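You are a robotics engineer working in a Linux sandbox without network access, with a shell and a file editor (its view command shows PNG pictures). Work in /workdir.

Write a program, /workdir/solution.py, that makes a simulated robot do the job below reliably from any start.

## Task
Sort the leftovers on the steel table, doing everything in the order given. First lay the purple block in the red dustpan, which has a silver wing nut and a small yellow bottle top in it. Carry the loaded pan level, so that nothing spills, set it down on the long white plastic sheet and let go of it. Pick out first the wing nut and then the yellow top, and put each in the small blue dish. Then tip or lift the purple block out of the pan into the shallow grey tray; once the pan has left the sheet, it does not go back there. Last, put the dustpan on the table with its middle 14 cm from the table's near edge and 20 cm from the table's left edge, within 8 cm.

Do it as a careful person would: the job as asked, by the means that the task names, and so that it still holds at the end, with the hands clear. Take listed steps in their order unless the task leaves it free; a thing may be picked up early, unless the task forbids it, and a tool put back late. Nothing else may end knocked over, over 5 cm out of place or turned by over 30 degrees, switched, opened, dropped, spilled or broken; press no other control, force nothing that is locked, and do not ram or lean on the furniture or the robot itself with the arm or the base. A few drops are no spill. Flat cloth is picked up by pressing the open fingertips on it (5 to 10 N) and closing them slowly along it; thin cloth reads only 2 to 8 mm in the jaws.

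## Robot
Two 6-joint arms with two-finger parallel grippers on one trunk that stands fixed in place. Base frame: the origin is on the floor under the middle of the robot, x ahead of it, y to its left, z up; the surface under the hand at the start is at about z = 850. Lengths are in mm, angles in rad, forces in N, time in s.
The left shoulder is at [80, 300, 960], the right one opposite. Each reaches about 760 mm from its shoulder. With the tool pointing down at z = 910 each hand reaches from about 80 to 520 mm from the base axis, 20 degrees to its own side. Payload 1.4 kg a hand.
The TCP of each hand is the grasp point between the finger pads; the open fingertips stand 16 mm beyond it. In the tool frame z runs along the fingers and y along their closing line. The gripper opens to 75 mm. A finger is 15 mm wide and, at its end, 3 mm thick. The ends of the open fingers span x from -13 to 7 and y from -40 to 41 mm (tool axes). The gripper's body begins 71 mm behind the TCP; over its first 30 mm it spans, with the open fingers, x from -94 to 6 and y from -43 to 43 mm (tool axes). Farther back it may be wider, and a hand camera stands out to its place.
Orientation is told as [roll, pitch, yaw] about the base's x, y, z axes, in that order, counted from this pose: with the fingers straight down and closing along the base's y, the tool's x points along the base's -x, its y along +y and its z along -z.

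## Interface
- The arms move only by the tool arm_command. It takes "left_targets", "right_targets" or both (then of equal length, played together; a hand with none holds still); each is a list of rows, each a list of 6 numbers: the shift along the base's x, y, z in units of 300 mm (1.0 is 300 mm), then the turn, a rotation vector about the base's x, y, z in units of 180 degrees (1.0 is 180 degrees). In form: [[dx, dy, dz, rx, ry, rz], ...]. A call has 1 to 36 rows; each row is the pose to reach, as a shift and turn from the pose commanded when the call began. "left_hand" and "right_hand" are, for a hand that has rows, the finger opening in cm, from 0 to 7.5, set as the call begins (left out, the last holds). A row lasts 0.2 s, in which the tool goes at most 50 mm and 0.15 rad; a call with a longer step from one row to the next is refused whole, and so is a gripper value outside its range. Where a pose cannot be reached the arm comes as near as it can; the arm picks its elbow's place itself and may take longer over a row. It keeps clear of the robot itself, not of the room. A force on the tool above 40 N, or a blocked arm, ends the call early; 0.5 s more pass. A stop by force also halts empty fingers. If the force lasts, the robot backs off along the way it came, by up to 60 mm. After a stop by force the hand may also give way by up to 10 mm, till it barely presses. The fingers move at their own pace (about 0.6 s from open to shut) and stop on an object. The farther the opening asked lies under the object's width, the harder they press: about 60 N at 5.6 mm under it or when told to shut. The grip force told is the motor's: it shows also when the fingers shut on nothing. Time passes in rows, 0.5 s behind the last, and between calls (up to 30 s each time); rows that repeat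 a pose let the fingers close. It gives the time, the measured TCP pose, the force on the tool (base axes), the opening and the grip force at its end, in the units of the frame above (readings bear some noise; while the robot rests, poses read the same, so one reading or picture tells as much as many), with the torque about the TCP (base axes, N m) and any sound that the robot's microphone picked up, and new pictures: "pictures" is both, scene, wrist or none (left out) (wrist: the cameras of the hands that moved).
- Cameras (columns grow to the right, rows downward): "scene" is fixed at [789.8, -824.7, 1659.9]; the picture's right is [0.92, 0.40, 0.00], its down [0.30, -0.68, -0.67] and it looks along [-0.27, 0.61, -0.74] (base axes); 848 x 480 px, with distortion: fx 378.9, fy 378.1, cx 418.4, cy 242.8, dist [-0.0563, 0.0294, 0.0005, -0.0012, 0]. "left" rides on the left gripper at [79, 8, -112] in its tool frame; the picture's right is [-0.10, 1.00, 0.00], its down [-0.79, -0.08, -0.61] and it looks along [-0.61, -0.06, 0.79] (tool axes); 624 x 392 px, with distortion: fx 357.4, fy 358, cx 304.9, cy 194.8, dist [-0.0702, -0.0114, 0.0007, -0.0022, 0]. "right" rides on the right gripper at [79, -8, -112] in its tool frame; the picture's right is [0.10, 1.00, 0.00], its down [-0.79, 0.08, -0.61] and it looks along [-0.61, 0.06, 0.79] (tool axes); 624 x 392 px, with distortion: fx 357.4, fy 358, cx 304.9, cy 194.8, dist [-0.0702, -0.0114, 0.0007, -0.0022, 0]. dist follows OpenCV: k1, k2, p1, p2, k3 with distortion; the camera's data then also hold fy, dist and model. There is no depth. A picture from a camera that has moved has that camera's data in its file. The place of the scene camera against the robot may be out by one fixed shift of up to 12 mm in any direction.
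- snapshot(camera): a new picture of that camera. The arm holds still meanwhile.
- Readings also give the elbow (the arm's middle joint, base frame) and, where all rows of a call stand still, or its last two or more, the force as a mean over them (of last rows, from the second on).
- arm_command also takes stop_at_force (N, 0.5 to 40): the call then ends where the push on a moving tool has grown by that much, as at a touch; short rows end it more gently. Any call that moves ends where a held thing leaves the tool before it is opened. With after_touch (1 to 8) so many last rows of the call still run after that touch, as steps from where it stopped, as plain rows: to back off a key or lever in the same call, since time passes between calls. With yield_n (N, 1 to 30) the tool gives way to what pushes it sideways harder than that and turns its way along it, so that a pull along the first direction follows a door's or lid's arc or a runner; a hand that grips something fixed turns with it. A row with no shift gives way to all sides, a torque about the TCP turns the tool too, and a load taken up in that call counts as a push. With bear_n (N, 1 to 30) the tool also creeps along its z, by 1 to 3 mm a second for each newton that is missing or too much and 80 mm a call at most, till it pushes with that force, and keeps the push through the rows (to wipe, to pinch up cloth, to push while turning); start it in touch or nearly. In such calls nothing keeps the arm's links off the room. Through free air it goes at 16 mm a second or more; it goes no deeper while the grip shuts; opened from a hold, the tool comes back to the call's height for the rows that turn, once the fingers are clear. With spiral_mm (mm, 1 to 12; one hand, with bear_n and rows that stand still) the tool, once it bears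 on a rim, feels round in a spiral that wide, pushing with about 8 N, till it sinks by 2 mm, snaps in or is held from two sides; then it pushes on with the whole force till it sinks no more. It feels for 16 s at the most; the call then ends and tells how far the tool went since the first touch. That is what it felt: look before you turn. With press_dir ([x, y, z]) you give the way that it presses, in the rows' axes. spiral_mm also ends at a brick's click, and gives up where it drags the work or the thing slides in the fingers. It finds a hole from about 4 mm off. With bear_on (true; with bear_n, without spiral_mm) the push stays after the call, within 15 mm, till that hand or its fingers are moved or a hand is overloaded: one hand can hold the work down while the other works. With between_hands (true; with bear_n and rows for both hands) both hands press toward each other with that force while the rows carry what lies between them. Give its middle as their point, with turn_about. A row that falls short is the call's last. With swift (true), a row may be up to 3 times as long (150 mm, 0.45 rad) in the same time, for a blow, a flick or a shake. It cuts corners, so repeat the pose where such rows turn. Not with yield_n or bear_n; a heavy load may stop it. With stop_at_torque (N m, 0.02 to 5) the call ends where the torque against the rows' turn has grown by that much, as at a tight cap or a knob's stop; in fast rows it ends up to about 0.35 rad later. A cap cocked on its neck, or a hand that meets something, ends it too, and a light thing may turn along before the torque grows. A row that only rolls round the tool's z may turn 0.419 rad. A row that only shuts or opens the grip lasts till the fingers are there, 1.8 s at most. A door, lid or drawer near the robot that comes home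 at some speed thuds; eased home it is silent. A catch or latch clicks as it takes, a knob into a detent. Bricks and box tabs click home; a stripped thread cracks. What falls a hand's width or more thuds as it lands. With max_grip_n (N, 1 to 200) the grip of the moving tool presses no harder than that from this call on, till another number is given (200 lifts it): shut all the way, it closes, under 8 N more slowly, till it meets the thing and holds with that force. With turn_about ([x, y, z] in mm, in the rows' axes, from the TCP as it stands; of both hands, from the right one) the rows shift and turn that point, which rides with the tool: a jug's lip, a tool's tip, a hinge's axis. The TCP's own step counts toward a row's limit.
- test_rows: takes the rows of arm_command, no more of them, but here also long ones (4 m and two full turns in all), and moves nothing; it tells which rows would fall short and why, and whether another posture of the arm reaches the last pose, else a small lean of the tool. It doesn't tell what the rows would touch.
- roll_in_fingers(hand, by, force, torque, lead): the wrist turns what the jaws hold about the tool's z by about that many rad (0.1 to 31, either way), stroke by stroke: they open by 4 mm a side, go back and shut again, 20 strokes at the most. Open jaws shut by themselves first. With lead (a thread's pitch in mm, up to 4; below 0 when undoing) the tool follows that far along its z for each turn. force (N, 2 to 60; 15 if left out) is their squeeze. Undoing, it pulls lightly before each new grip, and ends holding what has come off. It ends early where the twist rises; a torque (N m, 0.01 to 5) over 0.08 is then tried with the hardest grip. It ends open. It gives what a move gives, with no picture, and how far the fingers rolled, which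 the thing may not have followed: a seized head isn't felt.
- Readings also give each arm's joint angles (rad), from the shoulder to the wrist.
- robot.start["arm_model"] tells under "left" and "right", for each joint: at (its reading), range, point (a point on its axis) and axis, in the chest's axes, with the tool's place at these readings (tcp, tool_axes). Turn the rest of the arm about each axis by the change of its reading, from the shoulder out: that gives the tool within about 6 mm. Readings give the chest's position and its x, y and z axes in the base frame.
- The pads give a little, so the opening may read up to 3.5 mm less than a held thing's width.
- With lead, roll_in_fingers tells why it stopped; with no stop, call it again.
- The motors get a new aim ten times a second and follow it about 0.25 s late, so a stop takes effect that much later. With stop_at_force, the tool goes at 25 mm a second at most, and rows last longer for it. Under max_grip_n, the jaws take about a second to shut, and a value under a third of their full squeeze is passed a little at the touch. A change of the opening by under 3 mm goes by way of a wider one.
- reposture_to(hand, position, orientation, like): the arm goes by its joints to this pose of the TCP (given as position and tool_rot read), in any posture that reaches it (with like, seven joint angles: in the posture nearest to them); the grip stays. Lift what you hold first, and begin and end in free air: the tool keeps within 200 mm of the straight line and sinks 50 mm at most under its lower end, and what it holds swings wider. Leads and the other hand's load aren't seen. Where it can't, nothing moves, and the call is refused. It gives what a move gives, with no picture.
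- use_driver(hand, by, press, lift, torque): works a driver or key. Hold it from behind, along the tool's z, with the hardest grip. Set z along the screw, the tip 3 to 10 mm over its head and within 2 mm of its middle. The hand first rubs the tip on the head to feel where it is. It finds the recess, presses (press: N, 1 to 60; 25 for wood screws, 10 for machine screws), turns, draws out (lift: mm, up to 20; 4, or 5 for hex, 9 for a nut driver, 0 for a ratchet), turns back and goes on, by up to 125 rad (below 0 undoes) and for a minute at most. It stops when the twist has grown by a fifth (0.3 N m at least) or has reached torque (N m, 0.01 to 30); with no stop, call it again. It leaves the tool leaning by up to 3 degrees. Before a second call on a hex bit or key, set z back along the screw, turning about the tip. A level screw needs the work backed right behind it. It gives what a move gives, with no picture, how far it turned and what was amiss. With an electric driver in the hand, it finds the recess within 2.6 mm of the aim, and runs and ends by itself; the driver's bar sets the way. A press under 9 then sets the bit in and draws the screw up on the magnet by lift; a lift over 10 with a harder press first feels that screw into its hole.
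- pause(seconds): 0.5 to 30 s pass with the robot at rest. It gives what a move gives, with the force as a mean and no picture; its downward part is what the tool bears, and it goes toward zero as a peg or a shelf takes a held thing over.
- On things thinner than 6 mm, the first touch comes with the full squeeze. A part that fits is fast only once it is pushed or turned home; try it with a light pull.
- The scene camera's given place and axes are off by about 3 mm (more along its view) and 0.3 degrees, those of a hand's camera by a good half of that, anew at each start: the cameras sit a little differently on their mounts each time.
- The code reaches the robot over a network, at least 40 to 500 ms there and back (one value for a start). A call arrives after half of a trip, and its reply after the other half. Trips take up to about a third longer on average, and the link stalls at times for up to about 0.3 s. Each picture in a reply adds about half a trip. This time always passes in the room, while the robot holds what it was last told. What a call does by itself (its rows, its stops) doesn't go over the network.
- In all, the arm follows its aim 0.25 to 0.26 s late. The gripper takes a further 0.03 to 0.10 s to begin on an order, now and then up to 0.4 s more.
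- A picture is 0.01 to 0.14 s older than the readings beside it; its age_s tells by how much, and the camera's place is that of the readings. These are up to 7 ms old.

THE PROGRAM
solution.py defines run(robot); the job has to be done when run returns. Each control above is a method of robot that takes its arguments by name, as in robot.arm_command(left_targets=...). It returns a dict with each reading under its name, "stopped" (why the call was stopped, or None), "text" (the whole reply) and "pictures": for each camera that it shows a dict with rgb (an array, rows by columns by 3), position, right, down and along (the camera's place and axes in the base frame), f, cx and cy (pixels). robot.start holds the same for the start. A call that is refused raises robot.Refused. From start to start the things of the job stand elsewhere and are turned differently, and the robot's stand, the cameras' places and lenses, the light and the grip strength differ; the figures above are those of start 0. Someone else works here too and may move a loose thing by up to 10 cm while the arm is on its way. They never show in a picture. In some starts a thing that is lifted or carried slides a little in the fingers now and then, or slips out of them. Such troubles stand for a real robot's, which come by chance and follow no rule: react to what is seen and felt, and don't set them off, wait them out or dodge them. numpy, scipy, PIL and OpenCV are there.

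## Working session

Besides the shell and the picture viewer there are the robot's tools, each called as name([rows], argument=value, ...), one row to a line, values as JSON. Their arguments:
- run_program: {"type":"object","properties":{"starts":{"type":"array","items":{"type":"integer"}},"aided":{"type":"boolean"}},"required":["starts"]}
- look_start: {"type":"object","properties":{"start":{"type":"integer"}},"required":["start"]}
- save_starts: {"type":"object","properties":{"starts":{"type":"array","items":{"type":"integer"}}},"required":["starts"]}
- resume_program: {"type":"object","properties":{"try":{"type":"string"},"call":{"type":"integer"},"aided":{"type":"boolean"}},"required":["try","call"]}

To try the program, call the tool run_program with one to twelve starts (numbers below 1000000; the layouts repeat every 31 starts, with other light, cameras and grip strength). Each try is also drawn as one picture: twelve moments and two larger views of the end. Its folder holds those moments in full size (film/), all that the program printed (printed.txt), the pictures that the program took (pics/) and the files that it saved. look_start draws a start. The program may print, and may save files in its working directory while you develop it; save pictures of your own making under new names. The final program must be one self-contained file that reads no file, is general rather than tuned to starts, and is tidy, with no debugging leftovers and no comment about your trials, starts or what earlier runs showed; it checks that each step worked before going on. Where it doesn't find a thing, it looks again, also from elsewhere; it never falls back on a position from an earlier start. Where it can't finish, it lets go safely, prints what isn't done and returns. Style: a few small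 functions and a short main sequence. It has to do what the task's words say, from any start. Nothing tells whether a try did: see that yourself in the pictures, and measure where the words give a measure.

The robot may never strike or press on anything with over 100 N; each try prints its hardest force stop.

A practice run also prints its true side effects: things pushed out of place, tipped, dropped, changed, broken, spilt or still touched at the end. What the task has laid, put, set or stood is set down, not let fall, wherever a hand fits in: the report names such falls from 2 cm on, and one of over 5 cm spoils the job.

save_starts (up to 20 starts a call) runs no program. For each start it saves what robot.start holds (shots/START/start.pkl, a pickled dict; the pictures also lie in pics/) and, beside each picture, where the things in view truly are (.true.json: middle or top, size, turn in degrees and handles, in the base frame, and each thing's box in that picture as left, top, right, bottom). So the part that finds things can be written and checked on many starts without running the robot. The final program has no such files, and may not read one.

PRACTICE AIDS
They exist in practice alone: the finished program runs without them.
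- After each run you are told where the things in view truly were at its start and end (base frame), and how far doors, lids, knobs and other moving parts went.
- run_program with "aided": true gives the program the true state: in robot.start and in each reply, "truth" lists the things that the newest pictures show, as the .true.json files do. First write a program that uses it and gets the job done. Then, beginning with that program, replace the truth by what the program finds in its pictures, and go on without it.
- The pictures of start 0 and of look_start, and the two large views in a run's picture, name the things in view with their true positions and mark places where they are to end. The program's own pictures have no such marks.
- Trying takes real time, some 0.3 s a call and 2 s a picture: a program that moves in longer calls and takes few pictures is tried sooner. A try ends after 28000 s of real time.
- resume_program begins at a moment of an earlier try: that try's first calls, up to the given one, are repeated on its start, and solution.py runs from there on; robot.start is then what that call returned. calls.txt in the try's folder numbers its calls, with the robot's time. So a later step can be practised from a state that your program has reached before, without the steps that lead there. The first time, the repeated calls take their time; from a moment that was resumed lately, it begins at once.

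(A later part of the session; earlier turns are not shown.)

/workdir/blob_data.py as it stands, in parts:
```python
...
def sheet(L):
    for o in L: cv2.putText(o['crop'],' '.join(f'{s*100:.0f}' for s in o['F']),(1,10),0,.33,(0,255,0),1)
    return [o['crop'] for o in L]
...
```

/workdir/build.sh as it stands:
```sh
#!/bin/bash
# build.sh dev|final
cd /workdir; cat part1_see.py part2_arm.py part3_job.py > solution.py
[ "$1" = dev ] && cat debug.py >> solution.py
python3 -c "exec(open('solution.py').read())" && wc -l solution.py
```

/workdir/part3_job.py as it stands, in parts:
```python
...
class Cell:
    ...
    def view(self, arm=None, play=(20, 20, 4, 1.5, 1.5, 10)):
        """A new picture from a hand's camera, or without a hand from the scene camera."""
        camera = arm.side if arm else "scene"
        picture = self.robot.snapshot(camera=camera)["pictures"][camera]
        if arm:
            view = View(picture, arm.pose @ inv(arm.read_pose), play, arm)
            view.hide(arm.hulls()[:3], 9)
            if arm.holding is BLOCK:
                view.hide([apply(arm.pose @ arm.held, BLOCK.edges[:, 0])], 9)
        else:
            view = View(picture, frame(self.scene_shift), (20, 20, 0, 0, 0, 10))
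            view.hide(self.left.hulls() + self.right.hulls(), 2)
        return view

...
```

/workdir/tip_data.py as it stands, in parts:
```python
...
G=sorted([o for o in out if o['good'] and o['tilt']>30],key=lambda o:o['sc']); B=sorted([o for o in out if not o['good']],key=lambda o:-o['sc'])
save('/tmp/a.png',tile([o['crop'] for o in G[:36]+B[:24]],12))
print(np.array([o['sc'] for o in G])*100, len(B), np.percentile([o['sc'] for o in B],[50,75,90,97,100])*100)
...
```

run_program(starts=[310,311,312,313,314,315,316,317,318,319], aided=false)

```text
start 310: the program ran to its end; ended at 291 s after 157 calls; force stops 0; side effects: none; picture: runs/023_start310/film.png
truly, at the start (base frame, mm): purple acrylic block middle [622.0, 302.0, 856.0], turned -179.0 degrees; dustpan middle [598.0, 100.0, 882.0], turned 180.0 degrees; white acrylic offcut middle [550.0, -135.0, 851.0], turned 90.0 degrees; wing nut middle [560.0, 40.0, 863.0], turned 90.0 degrees; dish for end caps top [395.0, -304.0, 854.0], turned 95.0 degrees; yellow bottle top middle [560.0, 160.0, 859.0], turned 90.0 degrees; tray for cut strokes top [515.0, -532.0, 853.0], turned -87.0 degrees; bare back strip of the steel table top [495.0, -550.0, 850.0], turned 90.0 degrees; silicone end cap middle [408.0, -304.0, 857.0], turned 138.0 degrees; silicone end cap middle [382.0, -306.0, 857.0], turned 112.0 degrees; silicone end cap middle [406.0, -280.0, 857.0], turned -121.0 degrees; silicone end cap middle [410.0, -328.0, 857.0], turned 110.0 degrees; silicone end cap middle [380.0, -282.0, 857.0], turned 173.0 degrees; silicone end cap middle [384.0, -330.0, 857.0], turned -160.0 degrees; length of soft neon flex middle [686.0, -461.0, 855.0]; spring clamp middle [818.0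, 299.0, 862.0], turned 95.0 degrees
truly, at the end (base frame, mm): purple acrylic block middle [510.0, -543.0, 860.0], turned -179.0 degrees; dustpan middle [532.0, 226.0, 882.0], turned -180.0 degrees; white acrylic offcut middle [550.0, -135.0, 851.0], turned 90.0 degrees; wing nut middle [392.0, -294.0, 864.0], turned 5.0 degrees; dish for end caps top [395.0, -304.0, 854.0], turned 95.0 degrees; yellow bottle top middle [396.0, -317.0, 859.0], turned 33.0 degrees; tray for cut strokes top [516.0, -536.0, 853.0], turned -87.0 degrees; bare back strip of the steel table top [495.0, -550.0, 850.0], turned 90.0 degrees; silicone end cap middle [382.0, -306.0, 857.0], turned 112.0 degrees; silicone end cap middle [380.0, -282.0, 857.0], turned 173.0 degrees; silicone end cap middle [384.0, -330.0, 857.0], turned -160.0 degrees; silicone end cap middle [408.0, -304.0, 857.0], turned 138.0 degrees; silicone end cap middle [406.0, -280.0, 857.0], turned -121.0 degrees; silicone end cap middle [410.0, -328.0, 857.0], turned 110.0 degrees; length of soft neon flex middle [686.0, -461.0, 855.0]

start 311: the program ran to its end; ended at 254 s after 155 calls; force stops 0; side effects: none; picture: runs/023_start311/film.png
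truly, at the start (base frame, mm): purple acrylic block middle [408.0, 333.0, 856.0], turned -179.0 degrees; dustpan middle [598.0, 150.0, 882.0], turned 180.0 degrees; white acrylic offcut middle [550.0, -85.0, 851.0], turned 90.0 degrees; wing nut middle [560.0, 90.0, 863.0], turned 90.0 degrees; dish for end caps top [398.0, -414.0, 854.0], turned -47.0 degrees; yellow bottle top middle [560.0, 210.0, 859.0], turned 90.0 degrees; tray for cut strokes top [570.0, -380.0, 853.0], turned -180.0 degrees; bare back strip of the steel table top [495.0, -500.0, 850.0], turned 90.0 degrees; silicone end cap middle [390.0, -387.0, 857.0], turned 58.0 degrees; silicone end cap middle [407.0, -404.0, 857.0], turned -30.0 degrees; silicone end cap middle [371.0, -405.0, 857.0], turned -31.0 degrees; silicone end cap middle [388.0, -422.0, 857.0], turned -4.0 degrees; silicone end cap middle [423.0, -422.0, 857.0], turned 31.0 degrees; silicone end cap middle [404.0, -440.0, 857.0], turned 98.0 degrees; length of soft neon flex middle [686.0, -411.0, 855.0]; spring clamp middle [818.0, 349.0, 862.0], turned 95.0 degrees
truly, at the end (base frame, mm): purple acrylic block middle [573.0, -387.0, 860.0], turned 179.0 degrees; dustpan middle [530.0, 273.0, 882.0], turned -179.0 degrees; white acrylic offcut middle [550.0, -85.0, 851.0], turned 90.0 degrees; wing nut middle [384.0, -399.0, 862.0], turned 60.0 degrees; dish for end caps top [398.0, -414.0, 854.0], turned -47.0 degrees; yellow bottle top middle [405.0, -424.0, 863.0], turned 11.0 degrees; tray for cut strokes top [570.0, -383.0, 853.0], turned -180.0 degrees; bare back strip of the steel table top [495.0, -500.0, 850.0], turned 90.0 degrees; silicone end cap middle [390.0, -387.0, 857.0], turned 59.0 degrees; silicone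 end cap middle [372.0, -405.0, 857.0], turned -32.0 degrees; silicone end cap middle [407.0, -404.0, 857.0], turned -30.0 degrees; silicone end cap middle [388.0, -422.0, 857.0], turned -4.0 degrees; silicone end cap middle [423.0, -422.0, 857.0], turned 31.0 degrees; silicone end cap middle [404.0, -440.0, 857.0], turned 98.0 degrees; length of soft neon flex middle [686.0, -411.0, 855.0]

start 312: the program ran to its end; ended at 276 s after 168 calls; force stops 0; side effects: none; picture: runs/023_start312/film.png
truly, at the start (base frame, mm): purple acrylic block middle [505.0, 325.0, 856.0], turned -177.0 degrees; dustpan middle [598.0, 150.0, 882.0], turned 180.0 degrees; white acrylic offcut middle [550.0, -85.0, 851.0], turned 90.0 degrees; wing nut middle [560.0, 90.0, 863.0], turned 90.0 degrees; dish for end caps top [398.0, -269.0, 854.0], turned -57.0 degrees; yellow bottle top middle [560.0, 210.0, 859.0], turned 90.0 degrees; tray for cut strokes top [570.0, -380.0, 853.0], turned -180.0 degrees; bare back strip of the steel table top [495.0, -500.0, 850.0], turned 90.0 degrees; silicone end cap middle [400.0, -295.0, 857.0], turned 87.0 degrees; silicone end cap middle [387.0, -275.0, 857.0], turned -14.0 degrees; silicone end cap middle [421.0, -281.0, 857.0], turned 21.0 degrees; silicone end cap middle [408.0, -261.0, 857.0], turned -40.0 degrees; silicone end cap middle [373.0, -255.0, 857.0], turned -42.0 degrees; silicone end cap middle [395.0, -241.0, 857.0], turned 48.0 degrees; length of soft neon flex middle [686.0, -411.0, 855.0]
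truly, at the end (base frame, mm): purple acrylic block middle [583.0, -389.0, 860.0], turned 180.0 degrees; dustpan middle [530.0, 267.0, 882.0], turned 180.0 degrees; white acrylic offcut middle [550.0, -85.0, 851.0], turned 90.0 degrees; wing nut middle [394.0, -256.0, 864.0], turned 35.0 degrees; dish for end caps top [398.0, -269.0, 854.0], turned -57.0 degrees; yellow bottle top middle [406.0, -276.0, 864.0], turned -25.0 degrees; tray for cut strokes top [570.0, -380.0, 853.0], turned 180.0 degrees; bare back strip of the steel table top [495.0, -500.0, 850.0], turned 90.0 degrees; silicone end cap middle [386.0, -275.0, 857.0], turned -13.0 degrees; silicone end cap middle [373.0, -255.0, 857.0], turned -42.0 degrees; silicone end cap middle [400.0, -295.0, 857.0], turned 87.0 degrees; silicone end cap middle [409.0, -261.0, 857.0], turned -40.0 degrees; silicone end cap middle [395.0, -241.0, 857.0], turned 48.0 degrees; silicone end cap middle [422.0, -281.0, 857.0], turned 21.0 degrees; length of soft neon flex middle [686.0, -411.0, 855.0]

start 313: the program ran to its end; ended at 276 s after 159 calls; force stops 0; side effects: none; picture: runs/023_start313/film.png
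truly, at the start (base frame, mm): purple acrylic block middle [579.0, 336.0, 856.0], turned 58.0 degrees; dustpan middle [598.0, 150.0, 882.0], turned 180.0 degrees; white acrylic offcut middle [550.0, -85.0, 851.0], turned 90.0 degrees; wing nut middle [560.0, 90.0, 863.0], turned 90.0 degrees; dish for end caps top [385.0, -274.0, 854.0], turned -89.0 degrees; yellow bottle top middle [560.0, 210.0, 859.0], turned 90.0 degrees; tray for cut strokes top [570.0, -380.0, 853.0], turned -180.0 degrees; bare back strip of the steel table top [495.0, -500.0, 850.0], turned 90.0 degrees; silicone end cap middle [398.0, -297.0, 857.0], turned -11.0 degrees; silicone end cap middle [372.0, -297.0, 857.0], turned 55.0 degrees; silicone end cap middle [398.0, -273.0, 857.0], turned -72.0 degrees; silicone end cap middle [372.0, -273.0, 857.0], turned -46.0 degrees; silicone end cap middle [398.0, -249.0, 857.0], turned 16.0 degrees; silicone end cap middle [372.0, -249.0, 857.0], turned -74.0 degrees; length of soft neon flex middle [686.0, -411.0, 855.0]
truly, at the end (base frame, mm): purple acrylic block middle [575.0, -380.0, 860.0], turned 0.0 degrees; dustpan middle [527.0, 275.0, 882.0], turned -180.0 degrees; white acrylic offcut middle [550.0, -85.0, 851.0], turned 90.0 degrees; wing nut middle [384.0, -262.0, 864.0], turned 3.0 degrees; dish for end caps top [384.0, -275.0, 854.0], turned -89.0 degrees; yellow bottle top middle [383.0, -288.0, 859.0], turned 1.0 degrees; tray for cut strokes top [570.0, -380.0, 853.0], turned -180.0 degrees; bare back strip of the steel table top [495.0, -500.0, 850.0], turned 90.0 degrees; silicone end cap middle [371.0, -299.0, 857.0], turned 55.0 degrees; silicone end cap middle [369.0, -275.0, 857.0], turned -45.0 degrees; silicone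 end cap middle [371.0, -251.0, 857.0], turned -74.0 degrees; silicone end cap middle [397.0, -298.0, 857.0], turned -11.0 degrees; silicone end cap middle [397.0, -274.0, 857.0], turned -72.0 degrees; silicone end cap middle [397.0, -250.0, 857.0], turned 16.0 degrees; length of soft neon flex middle [686.0, -411.0, 855.0]

start 314: the program ran to its end; ended at 276 s after 164 calls; force stops 0; side effects: none; picture: runs/023_start314/film.png
truly, at the start (base frame, mm): purple acrylic block middle [552.0, 334.0, 856.0], turned -98.0 degrees; dustpan middle [598.0, 150.0, 882.0], turned 180.0 degrees; white acrylic offcut middle [550.0, -85.0, 851.0], turned 90.0 degrees; wing nut middle [560.0, 90.0, 863.0], turned 90.0 degrees; dish for end caps top [405.0, -248.0, 854.0], turned -177.0 degrees; yellow bottle top middle [560.0, 210.0, 859.0], turned 90.0 degrees; tray for cut strokes top [570.0, -380.0, 853.0], turned -180.0 degrees; bare back strip of the steel table top [495.0, -500.0, 850.0], turned 90.0 degrees; silicone end cap middle [407.0, -261.0, 857.0], turned -160.0 degrees; silicone end cap middle [383.0, -262.0, 857.0], turned -99.0 degrees; silicone end cap middle [431.0, -259.0, 857.0], turned -72.0 degrees; silicone end cap middle [405.0, -235.0, 857.0], turned -134.0 degrees; silicone end cap middle [381.0, -236.0, 857.0], turned -32.0 degrees; silicone end cap middle [429.0, -234.0, 857.0], turned -161.0 degrees; length of soft neon flex middle [686.0, -411.0, 855.0]
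truly, at the end (base frame, mm): purple acrylic block middle [568.0, -386.0, 860.0], turned -178.0 degrees; dustpan middle [532.0, 269.0, 882.0], turned -178.0 degrees; white acrylic offcut middle [550.0, -85.0, 851.0], turned 90.0 degrees; wing nut middle [390.0, -246.0, 864.0], turned 93.0 degrees; dish for end caps top [405.0, -248.0, 854.0], turned -177.0 degrees; yellow bottle top middle [418.0, -247.0, 859.0], turned 33.0 degrees; tray for cut strokes top [570.0, -380.0, 853.0], turned -180.0 degrees; bare back strip of the steel table top [495.0, -500.0, 850.0], turned 90.0 degrees; silicone end cap middle [383.0, -262.0, 857.0], turned -99.0 degrees; silicone end cap middle [380.0, -236.0, 857.0], turned -29.0 degrees; silicone end cap middle [407.0, -261.0, 857.0], turned -160.0 degrees; silicone end cap middle [405.0, -235.0, 857.0], turned -134.0 degrees; silicone end cap middle [431.0, -259.0, 857.0], turned -72.0 degrees; silicone end cap middle [429.0, -234.0, 857.0], turned -161.0 degrees; length of soft neon flex middle [686.0, -411.0, 855.0]

start 315: the program ran to its end; ended at 323 s after 170 calls; force stops 0; side effects: none; picture: runs/023_start315/film.png
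truly, at the start (base frame, mm): purple acrylic block middle [531.0, 384.0, 856.0], turned -8.0 degrees; dustpan middle [648.0, 200.0, 882.0], turned 180.0 degrees; white acrylic offcut middle [600.0, -35.0, 851.0], turned 90.0 degrees; wing nut middle [610.0, 140.0, 863.0], turned 90.0 degrees; dish for end caps top [443.0, -348.0, 854.0], turned 176.0 degrees; yellow bottle top middle [610.0, 260.0, 859.0], turned 90.0 degrees; tray for cut strokes top [620.0, -330.0, 853.0], turned -180.0 degrees; bare back strip of the steel table top [545.0, -450.0, 850.0], turned 90.0 degrees; silicone end cap middle [421.0, -334.0, 857.0], turned -39.0 degrees; silicone end cap middle [445.0, -335.0, 857.0], turned -141.0 degrees; silicone end cap middle [419.0, -359.0, 857.0], turned -106.0 degrees; silicone end cap middle [443.0, -361.0, 857.0], turned -167.0 degrees; silicone end cap middle [469.0, -337.0, 857.0], turned -168.0 degrees; silicone end cap middle [467.0, -363.0, 857.0], turned -79.0 degrees; length of soft neon flex middle [736.0, -361.0, 855.0]
truly, at the end (base frame, mm): purple acrylic block middle [625.0, -329.0, 860.0], turned 1.0 degrees; dustpan middle [579.0, 333.0, 882.0], turned -178.0 degrees; white acrylic offcut middle [600.0, -35.0, 851.0], turned 90.0 degrees; wing nut middle [430.0, -344.0, 864.0], turned 86.0 degrees; dish for end caps top [443.0, -348.0, 854.0], turned 176.0 degrees; yellow bottle top middle [454.0, -351.0, 864.0], turned 24.0 degrees; tray for cut strokes top [620.0, -330.0, 853.0], turned 180.0 degrees; bare back strip of the steel table top [545.0, -450.0, 850.0], turned 90.0 degrees; silicone end cap middle [421.0, -334.0, 857.0], turned -39.0 degrees; silicone end cap middle [419.0, -359.0, 857.0], turned -106.0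 degrees; silicone end cap middle [445.0, -335.0, 857.0], turned -141.0 degrees; silicone end cap middle [443.0, -361.0, 857.0], turned -167.0 degrees; silicone end cap middle [469.0, -337.0, 857.0], turned -168.0 degrees; silicone end cap middle [467.0, -363.0, 857.0], turned -79.0 degrees; length of soft neon flex middle [736.0, -361.0, 855.0]

start 316: the program ran to its end; ended at 324 s after 172 calls; force stops 0; side effects: none; picture: runs/023_start316/film.png
truly, at the start (base frame, mm): purple acrylic block middle [487.0, 294.0, 856.0], turned 86.0 degrees; dustpan middle [648.0, 100.0, 882.0], turned 180.0 degrees; white acrylic offcut middle [600.0, -135.0, 851.0], turned 90.0 degrees; wing nut middle [610.0, 40.0, 863.0], turned 90.0 degrees; dish for end caps top [441.0, -383.0, 854.0], turned 48.0 degrees; yellow bottle top middle [610.0, 160.0, 859.0], turned 90.0 degrees; tray for cut strokes top [620.0, -430.0, 853.0], turned -180.0 degrees; bare back strip of the steel table top [545.0, -550.0, 850.0], turned 90.0 degrees; silicone end cap middle [447.0, -357.0, 857.0], turned 126.0 degrees; silicone end cap middle [431.0, -375.0, 857.0], turned 65.0 degrees; silicone end cap middle [415.0, -393.0, 857.0], turned 153.0 degrees; silicone end cap middle [466.0, -375.0, 857.0], turned -168.0 degrees; silicone end cap middle [450.0, -392.0, 857.0], turned 91.0 degrees; silicone end cap middle [434.0, -410.0, 857.0], turned 63.0 degrees; length of soft neon flex middle [736.0, -461.0, 855.0]
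truly, at the end (base frame, mm): purple acrylic block middle [628.0, -438.0, 860.0], turned 0.0 degrees; dustpan middle [585.0, 231.0, 882.0], turned 179.0 degrees; white acrylic offcut middle [600.0, -135.0, 851.0], turned 90.0 degrees; wing nut middle [439.0, -401.0, 870.0], turned -44.0 degrees; dish for end caps top [441.0, -383.0, 854.0], turned 48.0 degrees; yellow bottle top middle [448.0, -376.0, 859.0], turned 155.0 degrees; tray for cut strokes top [620.0, -432.0, 853.0], turned -180.0 degrees; bare back strip of the steel table top [545.0, -550.0, 850.0], turned 90.0 degrees; silicone end cap middle [447.0, -357.0, 857.0], turned 126.0 degrees; silicone end cap middle [431.0, -375.0, 857.0], turned 65.0 degrees; silicone end cap middle [415.0, -393.0, 857.0], turned 153.0 degrees; silicone end cap middle [466.0, -375.0, 857.0], turned -168.0 degrees; silicone end cap middle [450.0, -392.0, 857.0], turned 91.0 degrees; silicone end cap middle [434.0, -410.0, 857.0], turned 63.0 degrees; length of soft neon flex middle [736.0, -461.0, 855.0]

start 317: the program ran to its end; ended at 260 s after 159 calls; force stops 0; side effects: none; picture: runs/023_start317/film.png
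truly, at the start (base frame, mm): purple acrylic block middle [539.0, 346.0, 856.0], turned -152.0 degrees; dustpan middle [598.0, 150.0, 882.0], turned 180.0 degrees; white acrylic offcut middle [550.0, -85.0, 851.0], turned 90.0 degrees; wing nut middle [560.0, 90.0, 863.0], turned 90.0 degrees; dish for end caps top [407.0, -389.0, 854.0], turned 114.0 degrees; yellow bottle top middle [560.0, 210.0, 859.0], turned 90.0 degrees; tray for cut strokes top [570.0, -380.0, 853.0], turned -180.0 degrees; bare back strip of the steel table top [495.0, -500.0, 850.0], turned 90.0 degrees; silicone end cap middle [410.0, -363.0, 857.0], turned -102.0 degrees; silicone end cap middle [386.0, -373.0, 857.0], turned -168.0 degrees; silicone end cap middle [419.0, -385.0, 857.0], turned 157.0 degrees; silicone end cap middle [396.0, -395.0, 857.0], turned 131.0 degrees; silicone end cap middle [429.0, -407.0, 857.0], turned 129.0 degrees; silicone end cap middle [405.0, -417.0, 857.0], turned -141.0 degrees; length of soft neon flex middle [686.0, -411.0, 855.0]
truly, at the end (base frame, mm): purple acrylic block middle [579.0, -385.0, 860.0], turned 179.0 degrees; dustpan middle [533.0, 280.0, 882.0], turned -180.0 degrees; white acrylic offcut middle [550.0, -85.0, 851.0], turned 90.0 degrees; wing nut middle [407.0, -378.0, 864.0], turned 25.0 degrees; dish for end caps top [407.0, -389.0, 854.0], turned 114.0 degrees; yellow bottle top middle [412.0, -401.0, 859.0], turned 11.0 degrees; tray for cut strokes top [570.0, -381.0, 853.0], turned 180.0 degrees; bare back strip of the steel table top [495.0, -500.0, 850.0], turned 90.0 degrees; silicone end cap middle [386.0, -373.0, 857.0], turned -168.0 degrees; silicone end cap middle [410.0, -363.0, 857.0], turned -102.0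 degrees; silicone end cap middle [396.0, -395.0, 857.0], turned 131.0 degrees; silicone end cap middle [420.0, -385.0, 857.0], turned 156.0 degrees; silicone end cap middle [405.0, -417.0, 857.0], turned -141.0 degrees; silicone end cap middle [429.0, -407.0, 857.0], turned 129.0 degrees; length of soft neon flex middle [686.0, -411.0, 855.0]

start 318: the program ran to its end; ended at 333 s after 207 calls; force stops 0; side effects: none; picture: runs/023_start318/film.png
truly, at the start (base frame, mm): purple acrylic block middle [550.0, 348.0, 856.0], turned 25.0 degrees; dustpan middle [598.0, 150.0, 882.0], turned 180.0 degrees; white acrylic offcut middle [550.0, -85.0, 851.0], turned 90.0 degrees; wing nut middle [560.0, 90.0, 863.0], turned 90.0 degrees; dish for end caps top [401.0, -406.0, 854.0], turned 173.0 degrees; yellow bottle top middle [560.0, 210.0, 859.0], turned 90.0 degrees; tray for cut strokes top [570.0, -380.0, 853.0], turned -180.0 degrees; bare back strip of the steel table top [495.0, -500.0, 850.0], turned 90.0 degrees; silicone end cap middle [380.0, -390.0, 857.0], turned -42.0 degrees; silicone end cap middle [403.0, -393.0, 857.0], turned -144.0 degrees; silicone end cap middle [427.0, -396.0, 857.0], turned -171.0 degrees; silicone end cap middle [377.0, -416.0, 857.0], turned -109.0 degrees; silicone end cap middle [401.0, -419.0, 857.0], turned -170.0 degrees; silicone end cap middle [424.0, -422.0, 857.0], turned -82.0 degrees; length of soft neon flex middle [686.0, -411.0, 855.0]
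truly, at the end (base frame, mm): purple acrylic block middle [580.0, -385.0, 860.0], turned -1.0 degrees; dustpan middle [537.0, 272.0, 882.0], turned 179.0 degrees; white acrylic offcut middle [550.0, -85.0, 851.0], turned 90.0 degrees; wing nut middle [392.0, -404.0, 864.0], turned 84.0 degrees; dish for end caps top [401.0, -406.0, 854.0], turned 174.0 degrees; yellow bottle top middle [416.0, -409.0, 863.0], turned 53.0 degrees; tray for cut strokes top [570.0, -380.0, 853.0], turned -180.0 degrees; bare back strip of the steel table top [495.0, -500.0, 850.0], turned 90.0 degrees; silicone end cap middle [380.0, -390.0, 857.0], turned -42.0 degrees; silicone end cap middle [403.0, -393.0, 857.0], turned -144.0 degrees; silicone end cap middle [377.0, -416.0, 857.0], turned -109.0 degrees; silicone end cap middle [428.0, -396.0, 857.0], turned -170.0 degrees; silicone end cap middle [400.0, -419.0, 857.0], turned -170.0 degrees; silicone end cap middle [424.0, -422.0, 857.0], turned -82.0 degrees; length of soft neon flex middle [686.0, -411.0, 855.0]

start 319: the program ran to its end; ended at 309 s after 184 calls; force stops 0; side effects: none; picture: runs/023_start319/film.png
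truly, at the start (base frame, mm): purple acrylic block middle [482.0, 403.0, 856.0], turned -120.0 degrees; dustpan middle [648.0, 200.0, 882.0], turned 180.0 degrees; white acrylic offcut middle [600.0, -35.0, 851.0], turned 90.0 degrees; wing nut middle [610.0, 140.0, 863.0], turned 90.0 degrees; dish for end caps top [446.0, -218.0, 854.0], turned -126.0 degrees; yellow bottle top middle [610.0, 260.0, 859.0], turned 90.0 degrees; tray for cut strokes top [620.0, -330.0, 853.0], turned -180.0 degrees; bare back strip of the steel table top [545.0, -450.0, 850.0], turned 90.0 degrees; silicone end cap middle [443.0, -244.0, 857.0], turned -48.0 degrees; silicone end cap middle [422.0, -229.0, 857.0], turned 18.0 degrees; silicone end cap middle [457.0, -225.0, 857.0], turned -109.0 degrees; silicone end cap middle [436.0, -210.0, 857.0], turned -83.0 degrees; silicone end cap middle [471.0, -205.0, 857.0], turned -21.0 degrees; silicone end cap middle [450.0, -190.0, 857.0], turned -110.0 degrees; length of soft neon flex middle [736.0, -361.0, 855.0]
truly, at the end (base frame, mm): purple acrylic block middle [604.0, -335.0, 860.0], turned -179.0 degrees; dustpan middle [549.0, 310.0, 882.0], turned 179.0 degrees; white acrylic offcut middle [600.0, -35.0, 851.0], turned 90.0 degrees; wing nut middle [439.0, -212.0, 860.0], turned 10.0 degrees; dish for end caps top [446.0, -218.0, 854.0], turned -126.0 degrees; yellow bottle top middle [454.0, -211.0, 867.0], turned 126.0 degrees; tray for cut strokes top [620.0, -330.0, 853.0], turned 180.0 degrees; bare back strip of the steel table top [545.0, -450.0, 850.0], turned 90.0 degrees; silicone end cap middle [443.0, -245.0, 857.0], turned -48.0 degrees; silicone end cap middle [421.0, -229.0, 857.0], turned 20.0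 degrees; silicone end cap middle [457.0, -225.0, 857.0], turned -109.0 degrees; silicone end cap middle [439.0, -203.0, 857.0], turned -89.0 degrees; silicone end cap middle [471.0, -205.0, 857.0], turned -21.0 degrees; silicone end cap middle [450.0, -190.0, 857.0], turned -110.0 degrees; length of soft neon flex middle [736.0, -361.0, 855.0]
```

```bash
cd /workdir; cp solution.py bak/solution_023.py; wc -c runs/023*/printed.txt | tail -11; head -5 runs/023_start318/calls.txt | cut -c1-220; grep -c . runs/023*/calls.txt | tr '\n' ' '; echo; grep -i -h "left the tool\|stopped" runs/023*/calls.txt | cut -c1-200 | head; ls runs/023_start318/pics | head -5; ls runs/023_start318/pics | wc -l
cat > measure.py <<'E'
"""end-state measures from the reported truth: rows = start, pan0 xy, pan end xy, dish xy yaw, nut xyz, top xyz, tray xy yaw, block xyz"""
import sys,numpy as np
def loc(p,c): a=np.radians(c[2]); d=np.subtract(p[:2],c[:2]); return np.round([d@(np.cos(a),np.sin(a)),d@(-np.sin(a),np.cos(a)),p[2]-850]).astype(int)
for line in sys.stdin:
    v=list(map(float,line.split())); s,p0,p1,dish,nut,top,tray,blk=int(v[0]),v[1:3],v[3:5],v[5:8],v[8:11],v[11:14],v[14:17],v[17:20]
    print(s,'pan off',round(np.hypot(p1[0]-p0[0]+108,p1[1]-p0[1]-120)),'nut',loc(nut,dish),'top',loc(top,dish),'block',loc(blk,tray))
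E
python3 measure.py <<'E'
310 598 100 532 226 395 -304 95 392 -294 864 396 -317 859 516 -536 -87 510 -543 860
311 598 150 530 273 398 -414 -47 384 -399 862 405 -424 863 570 -383 180 573 -387 860
312 598 150 530 267 398 -269 -57 394 -256 864 406 -276 864 570 -380 180 583 -389 860
313 598 150 527 275 384 -275 -89 384 -262 864 383 -288 859 570 -380 180 575 -380 860
314 598 150 532 269 405 -248 -177 390 -246 864 418 -247 859 570 -380 180 568 -386 860
315 648 200 579 333 443 -348 176 430 -344 864 454 -351 864 620 -330 180 625 -329 860
316 648 100 585 231 441 -383 48 439 -401 870 448 -376 859 620 -432 180 628 -438 860
317 598 150 533 280 407 -389 114 407 -378 864 412 -401 859 570 -381 180 579 -385 860
318 598 150 537 272 401 -406 174 392 -404 864 416 -409 863 570 -380 180 580 -385 860
319 648 200 549 310 446 -218 -126 439 -212 860 454 -211 867 620 -330 180 604 -335 860
E
```

```text
0 runs/023_start310/printed.txt
0 runs/023_start311/printed.txt
0 runs/023_start312/printed.txt
0 runs/023_start313/printed.txt
0 runs/023_start314/printed.txt
0 runs/023_start315/printed.txt
0 runs/023_start316/printed.txt
0 runs/023_start317/printed.txt
0 runs/023_start318/printed.txt
0 runs/023_start319/printed.txt
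0 total
1 1.8 s arm_command
2 5.4 s arm_command
3 6.6 s arm_command
4 8.6 s arm_command
5 11.0 s arm_command
runs/023_start310/calls.txt:157 runs/023_start311/calls.txt:155 runs/023_start312/calls.txt:168 runs/023_start313/calls.txt:159 runs/023_start314/calls.txt:164 runs/023_start315/calls.txt:170 runs/023_start316/calls.txt:172 runs/023_start317/calls.txt:159 runs/023_start318/calls.txt:207 runs/023_start319/calls.txt:184 
000_left.json
000_left.png
000_right.json
000_right.png
000_scene.json
134
310 pan off 42 nut [10  2 14] top [-13   0   9] block [ 7 -6 10]
311 pan off 40 nut [-21   0  12] top [12 -2 13] block [-3  4 10]
312 pan off 40 nut [-13   4  14] top [10  3 14] block [-13   9  10]
313 pan off 37 nut [-13   0  14] top [13 -1  9] block [-5  0 10]
314 pan off 42 nut [15 -3 14] top [-13   0   9] block [ 2  6 10]
315 pan off 41 nut [13 -3 14] top [-11   2  14] block [-5 -1 10]
316 pan off 46 nut [-15 -11  20] top [10 -1  9] block [-8  6 10]
317 pan off 44 nut [10 -4 14] top [-13   0   9] block [-9  4 10]
318 pan off 47 nut [ 9 -1 14] top [-15   1  13] block [-10   5  10]
319 pan off 13 nut [-1 -9 10] top [-10   2  17] block [16  5 10]
```

View /workdir/runs/023_start318/film.png

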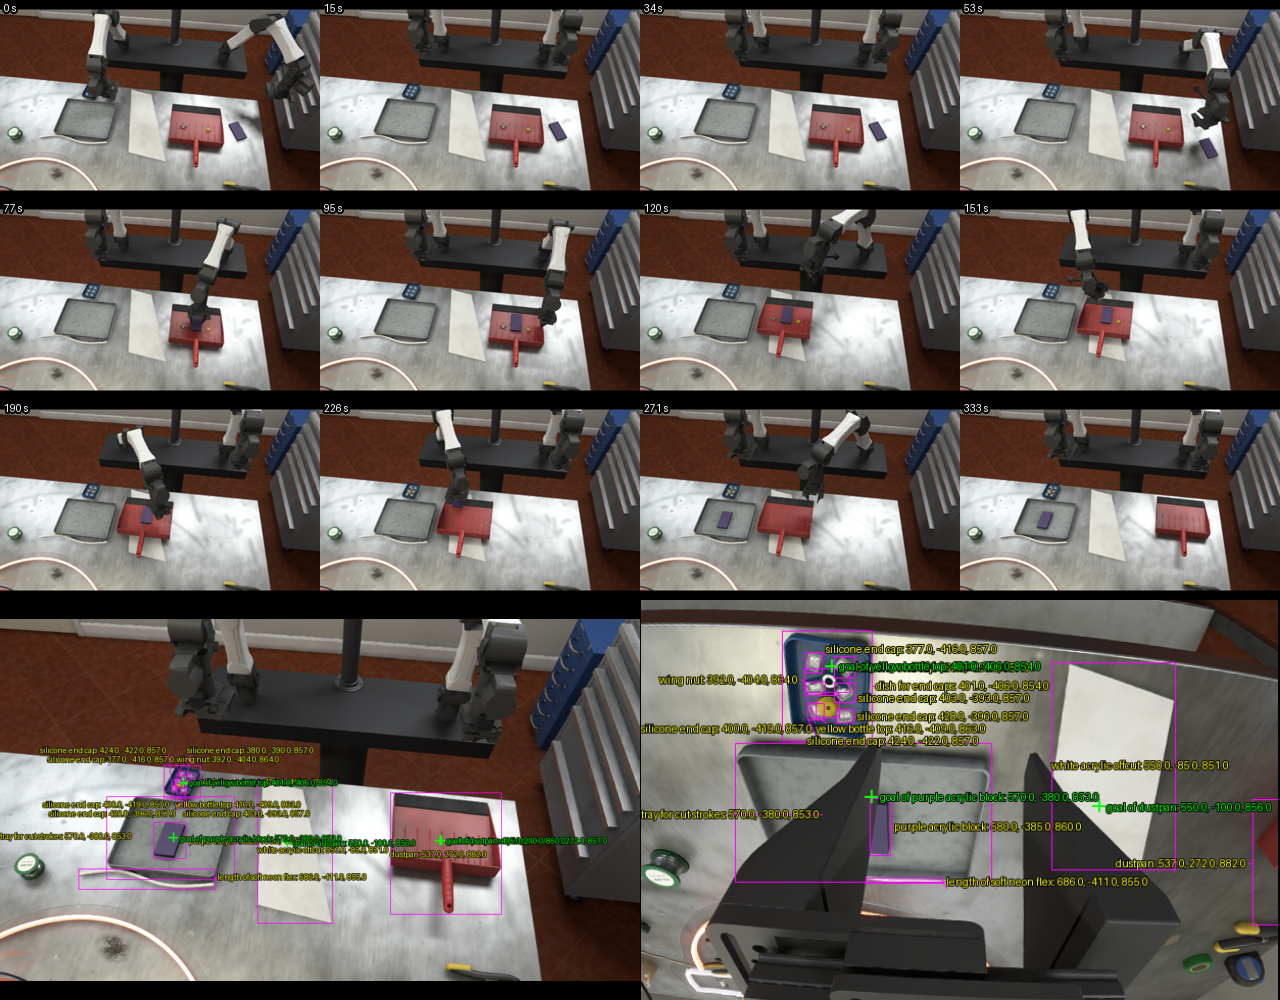

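```bash
cd /workdir && for r in runs/023*; do echo -n "${r#runs/023_start} "; ls $r/pics/*.png | sed -E 's/.*_(.).*/\1/' | tail -n +4 | tr -d '\n'; echo; done; ls runs/023_start318/film; cat runs/023_start318/pics/010_*.json | head -c 600
cat > films.py <<'E'
"""montage of film moments: films.py PREFIX idx,idx,.."""
import sys,glob,cv2,numpy as np
rows=[]
for r in sorted(glob.glob(f'/workdir/runs/{sys.argv[1]}*')):
    F=sorted(glob.glob(r+'/film/*.png')); ims=[]
    for i in map(int,sys.argv[2].split(',')):
        im=cv2.imread(F[i]); h,w=im.shape[:2]; ims.append(cv2.resize(im[int(.33*h):int(.92*h),int(.1*w):int(.9*w)],(320,133),interpolation=cv2.INTER_AREA))
    row=np.hstack(ims); cv2.putText(row,r.split('start')[-1],(2,14),0,.5,(0,255,255),2); rows.append(row)
cv2.imwrite('/tmp/a.png',np.vstack(rows))
E
python3 films.py 023 5,7,8,9,11
```

```text
310 ssrsllllsrlllllllrlllllrrrrrrrrrrrrrrrrsrllllllll
311 ssrsllllrslllllllrlllllrrrrrrrrrrrrrrrsrllllllll
312 ssrsllllsrslllllllrlllllrrrrrrrrrrrrrrrrrsrsrlllllllll
313 ssrsllllsrslllllllrslllllrrrrrrrrrrrrrrsrsrllllllll
314 ssrslllslsrslllllllrlllllrrrrrrrrrrrrrrrrrrsrllllllll
315 ssrsllllsrslllllllllrslllllrrrrrrrrrrrrrrrsrsrllllllll
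316 ssrsllllrslllllllrlllllrrrrrrrrrrrrrrrrsrsrllllllll
317 ssrsllllsrslllllllrlllllrrrrrrrrrrrrrrsrsrsrllllllll
318 ssrsllllsrslllllllllrslllllrrrrrrrrrrrrrrrrrsrsrllllllllllllllll
319 ssrsllsllrsllllllllllllrlllllrrrrrrrrrrrrrrrrrlllllllllll
00_0s.png
01_15s.png
02_34s.png
03_53s.png
04_77s.png
05_95s.png
06_120s.png
07_151s.png
08_190s.png
09_226s.png
10_271s.png
11_333s.png
{"position": [1109.4, 41.0, 1842.9], "right": [-0.1246, 0.9922, 0.0], "down": [0.8096, 0.1016, -0.5781], "along": [-0.5736, -0.072, -0.816], "f": 616.6, "cx": 418.4, "cy": 242.8, "fy": 615.3, "dist": [-0.0563, 0.0294, 0.0005, -0.0012, 0], "model": "radial", "age_s": 0.075}
```

View /tmp/a.png

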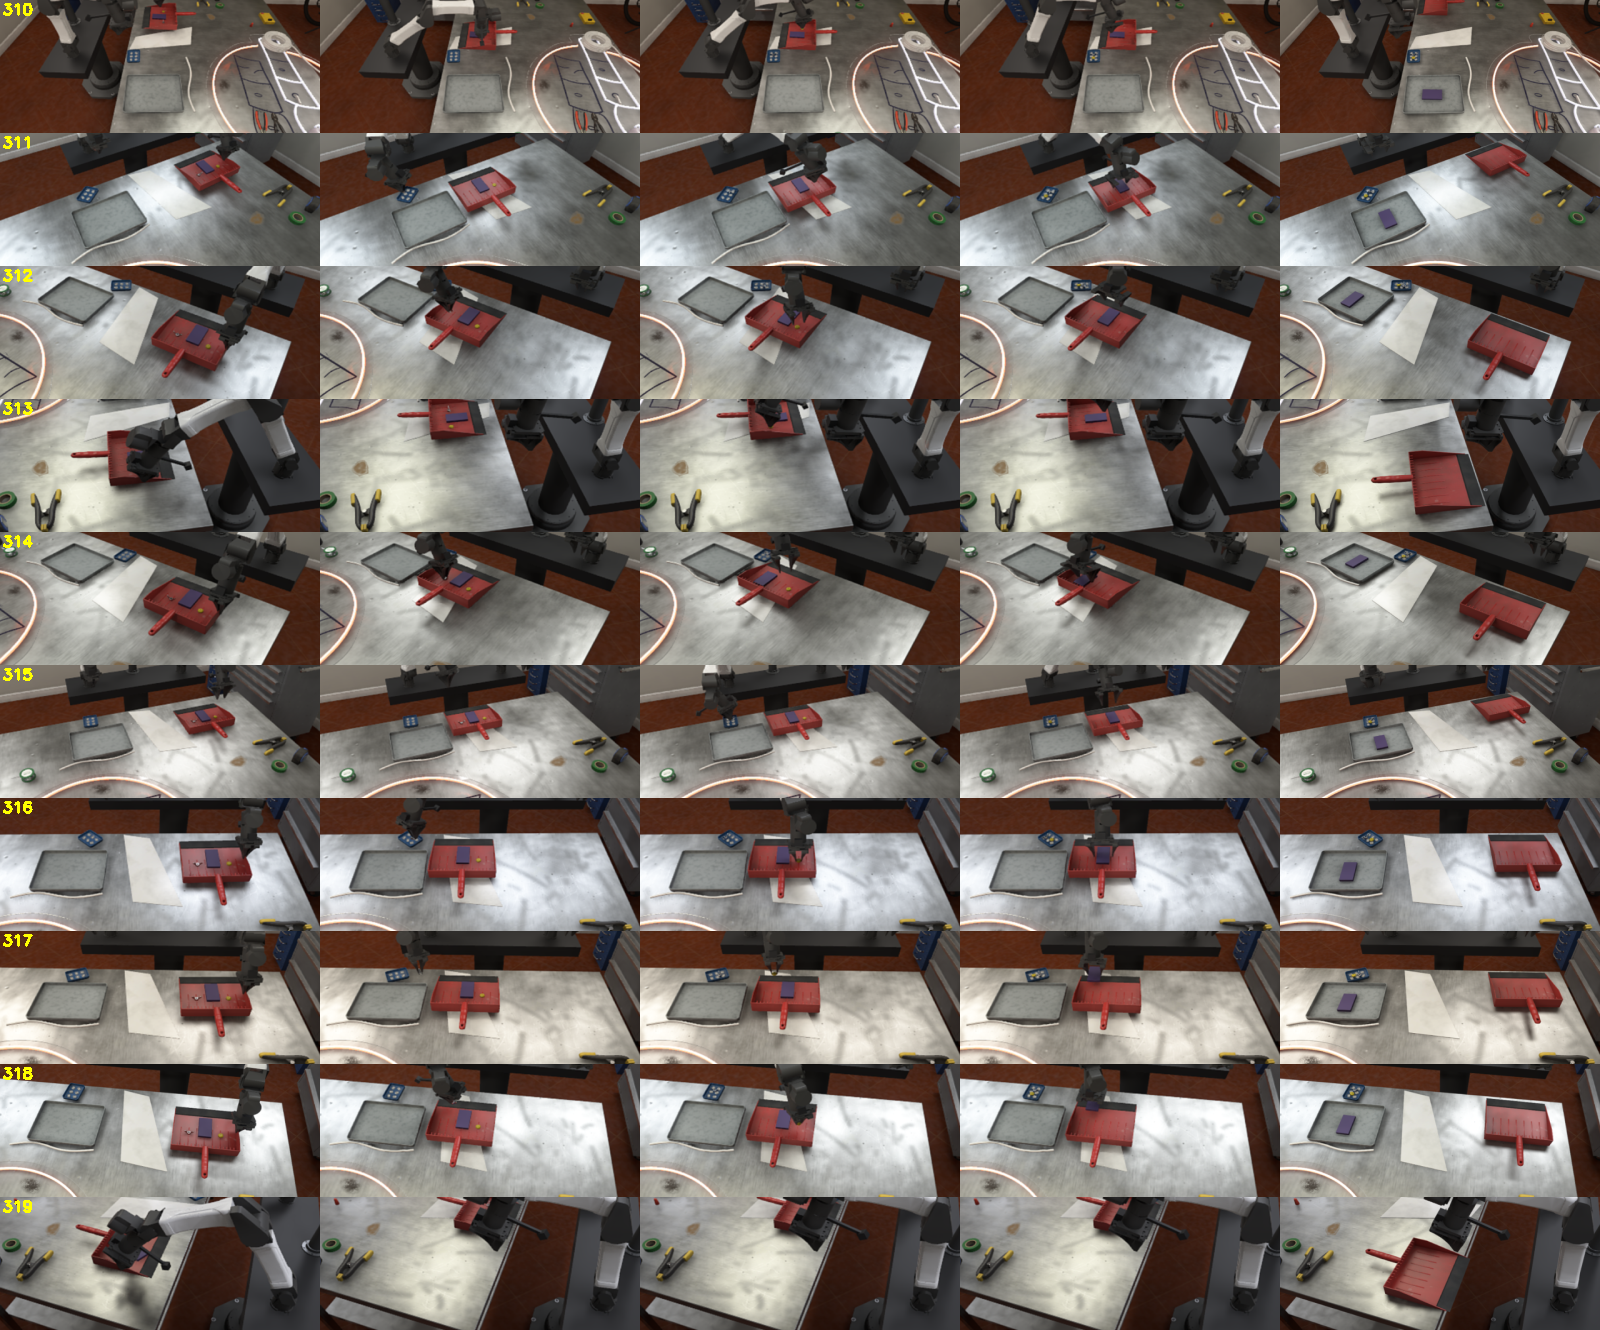

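```bash
cd /workdir && cat > sheet.py <<'E'
"""contact sheet of a run's own pictures: sheet.py RUN a:b [RUN a:b ..]"""
import sys,glob,cv2,numpy as np
ims=[]
for r,s in zip(sys.argv[1::2],sys.argv[2::2]):
    F=sorted(glob.glob(f'/workdir/runs/{r}/pics/*.png'))[3:]; a,b=[int(x) if x else None for x in s.split(':')]
    T=[l.split()[1] for l in open(glob.glob(f'/workdir/runs/{r}/calls.txt')[0]) if 'snap' in l]
    for i in range(len(F))[a:b]:
        im=cv2.resize(cv2.imread(F[i]),(266,167),interpolation=cv2.INTER_AREA); cv2.putText(im,f'{r[-3:]} {i} {T[i]}s',(2,14),0,.5,(0,255,255),2); ims.append(im)
ims+=[ims[0]*0]*(-len(ims)%6); cv2.imwrite('/tmp/a.png',np.vstack([np.hstack(ims[i:i+6]) for i in range(0,len(ims),6)]))
E
python3 sheet.py 023_start318 -16: 023_start319 5:23 023_start319 -11:
```

```text
(no output)
```

View /tmp/a.png

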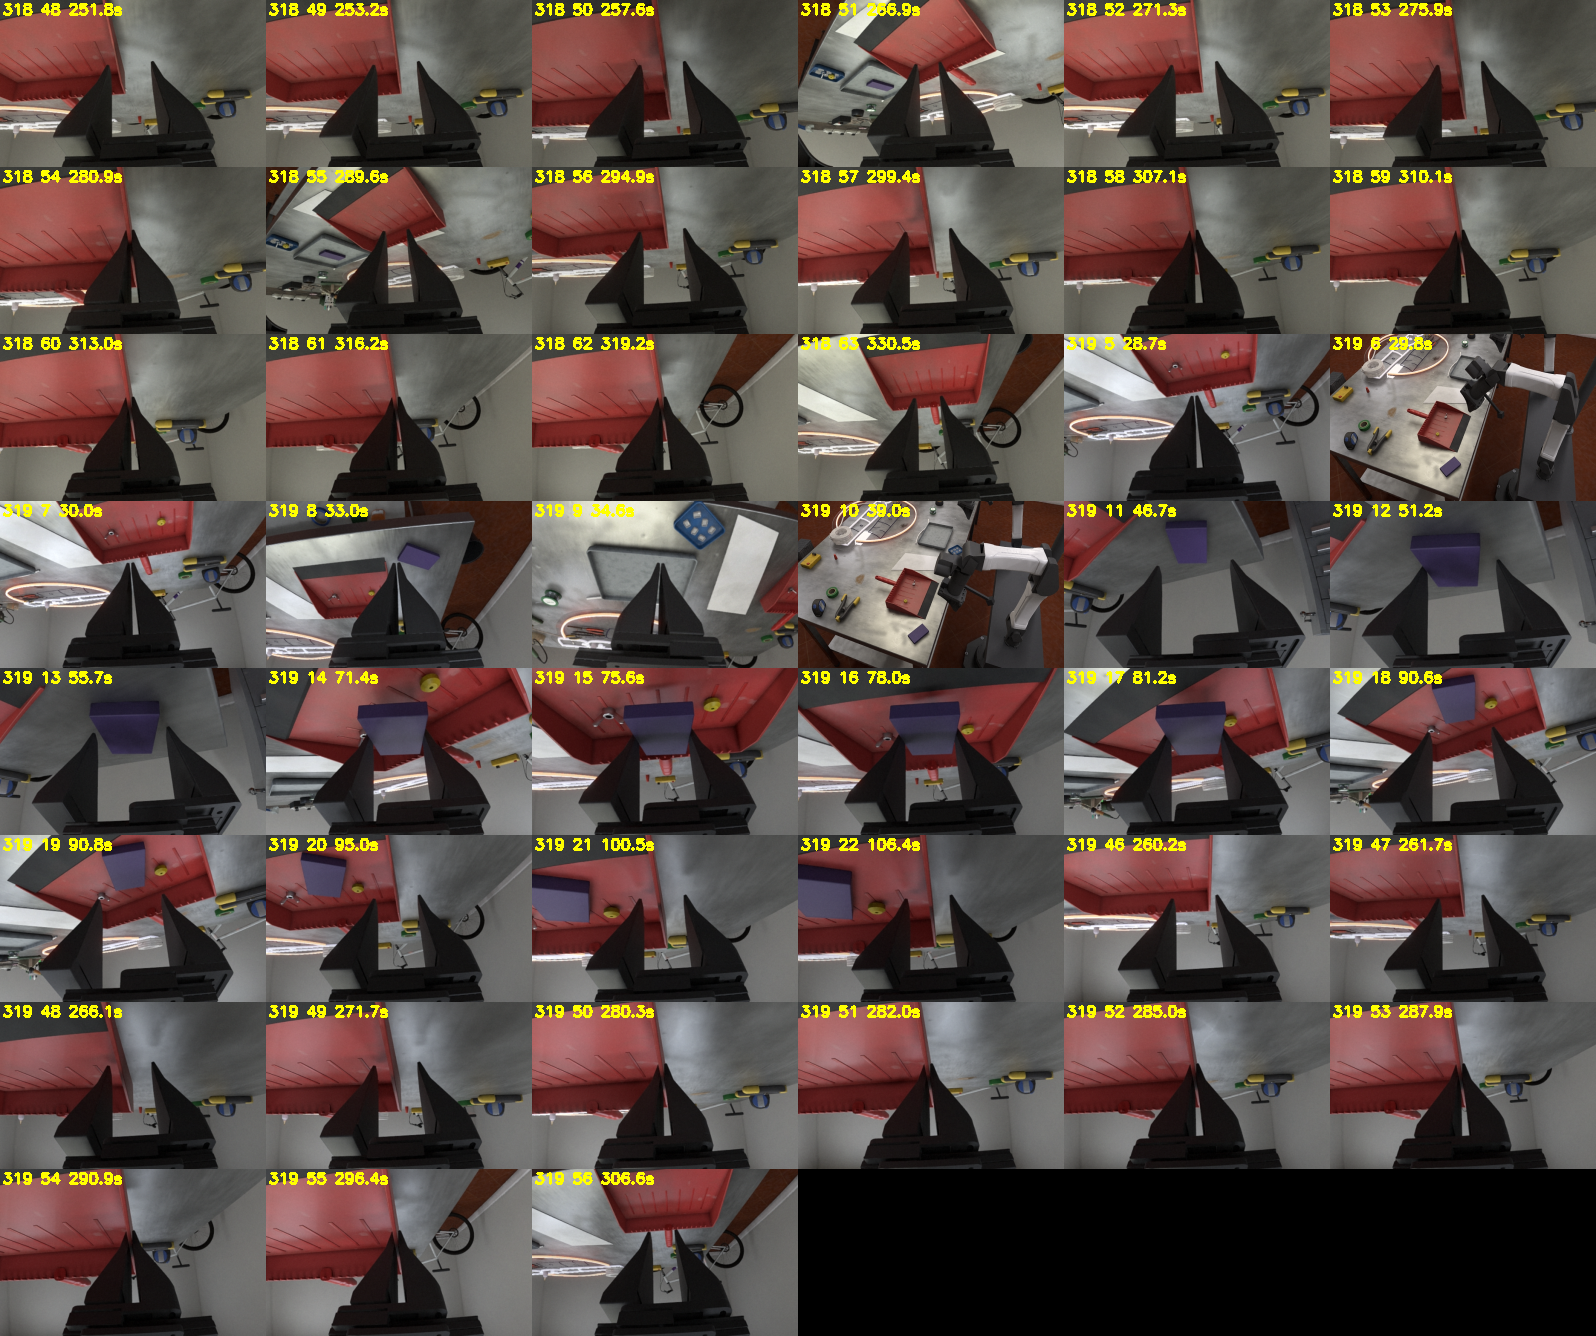

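```bash
cd /workdir; sed -n 150,185p runs/023_start318/calls.txt | tr '\n' ';' | sed 's/arm_command/a/g; s/snapshot/S/g'; ./build.sh dev
```

```text
150 243.3 s S;151 246.8 s a;152 247.8 s a;153 251.8 s a;154 251.8 s S;155 253.1 s a;156 253.2 s S;157 255.3 s a;158 257.5 s a;159 257.6 s S;160 259.5 s a;161 261.1 s a;162 262.1 s a;163 263.6 s a;164 266.9 s a;165 266.9 s S;166 268.1 s a;167 271.2 s a;168 271.3 s S;169 273.5 s a;170 275.7 s a;171 275.9 s S;172 277.8 s a;173 279.4 s a;174 280.8 s a;175 280.9 s S;176 283.7 s a;177 284.7 s a;178 286.3 s a;179 289.5 s a;180 289.6 s S;181 291.4 s a;182 294.9 s a;183 294.9 s S;184 297.0 s a;185 299.2 s a;1096 solution.py
```

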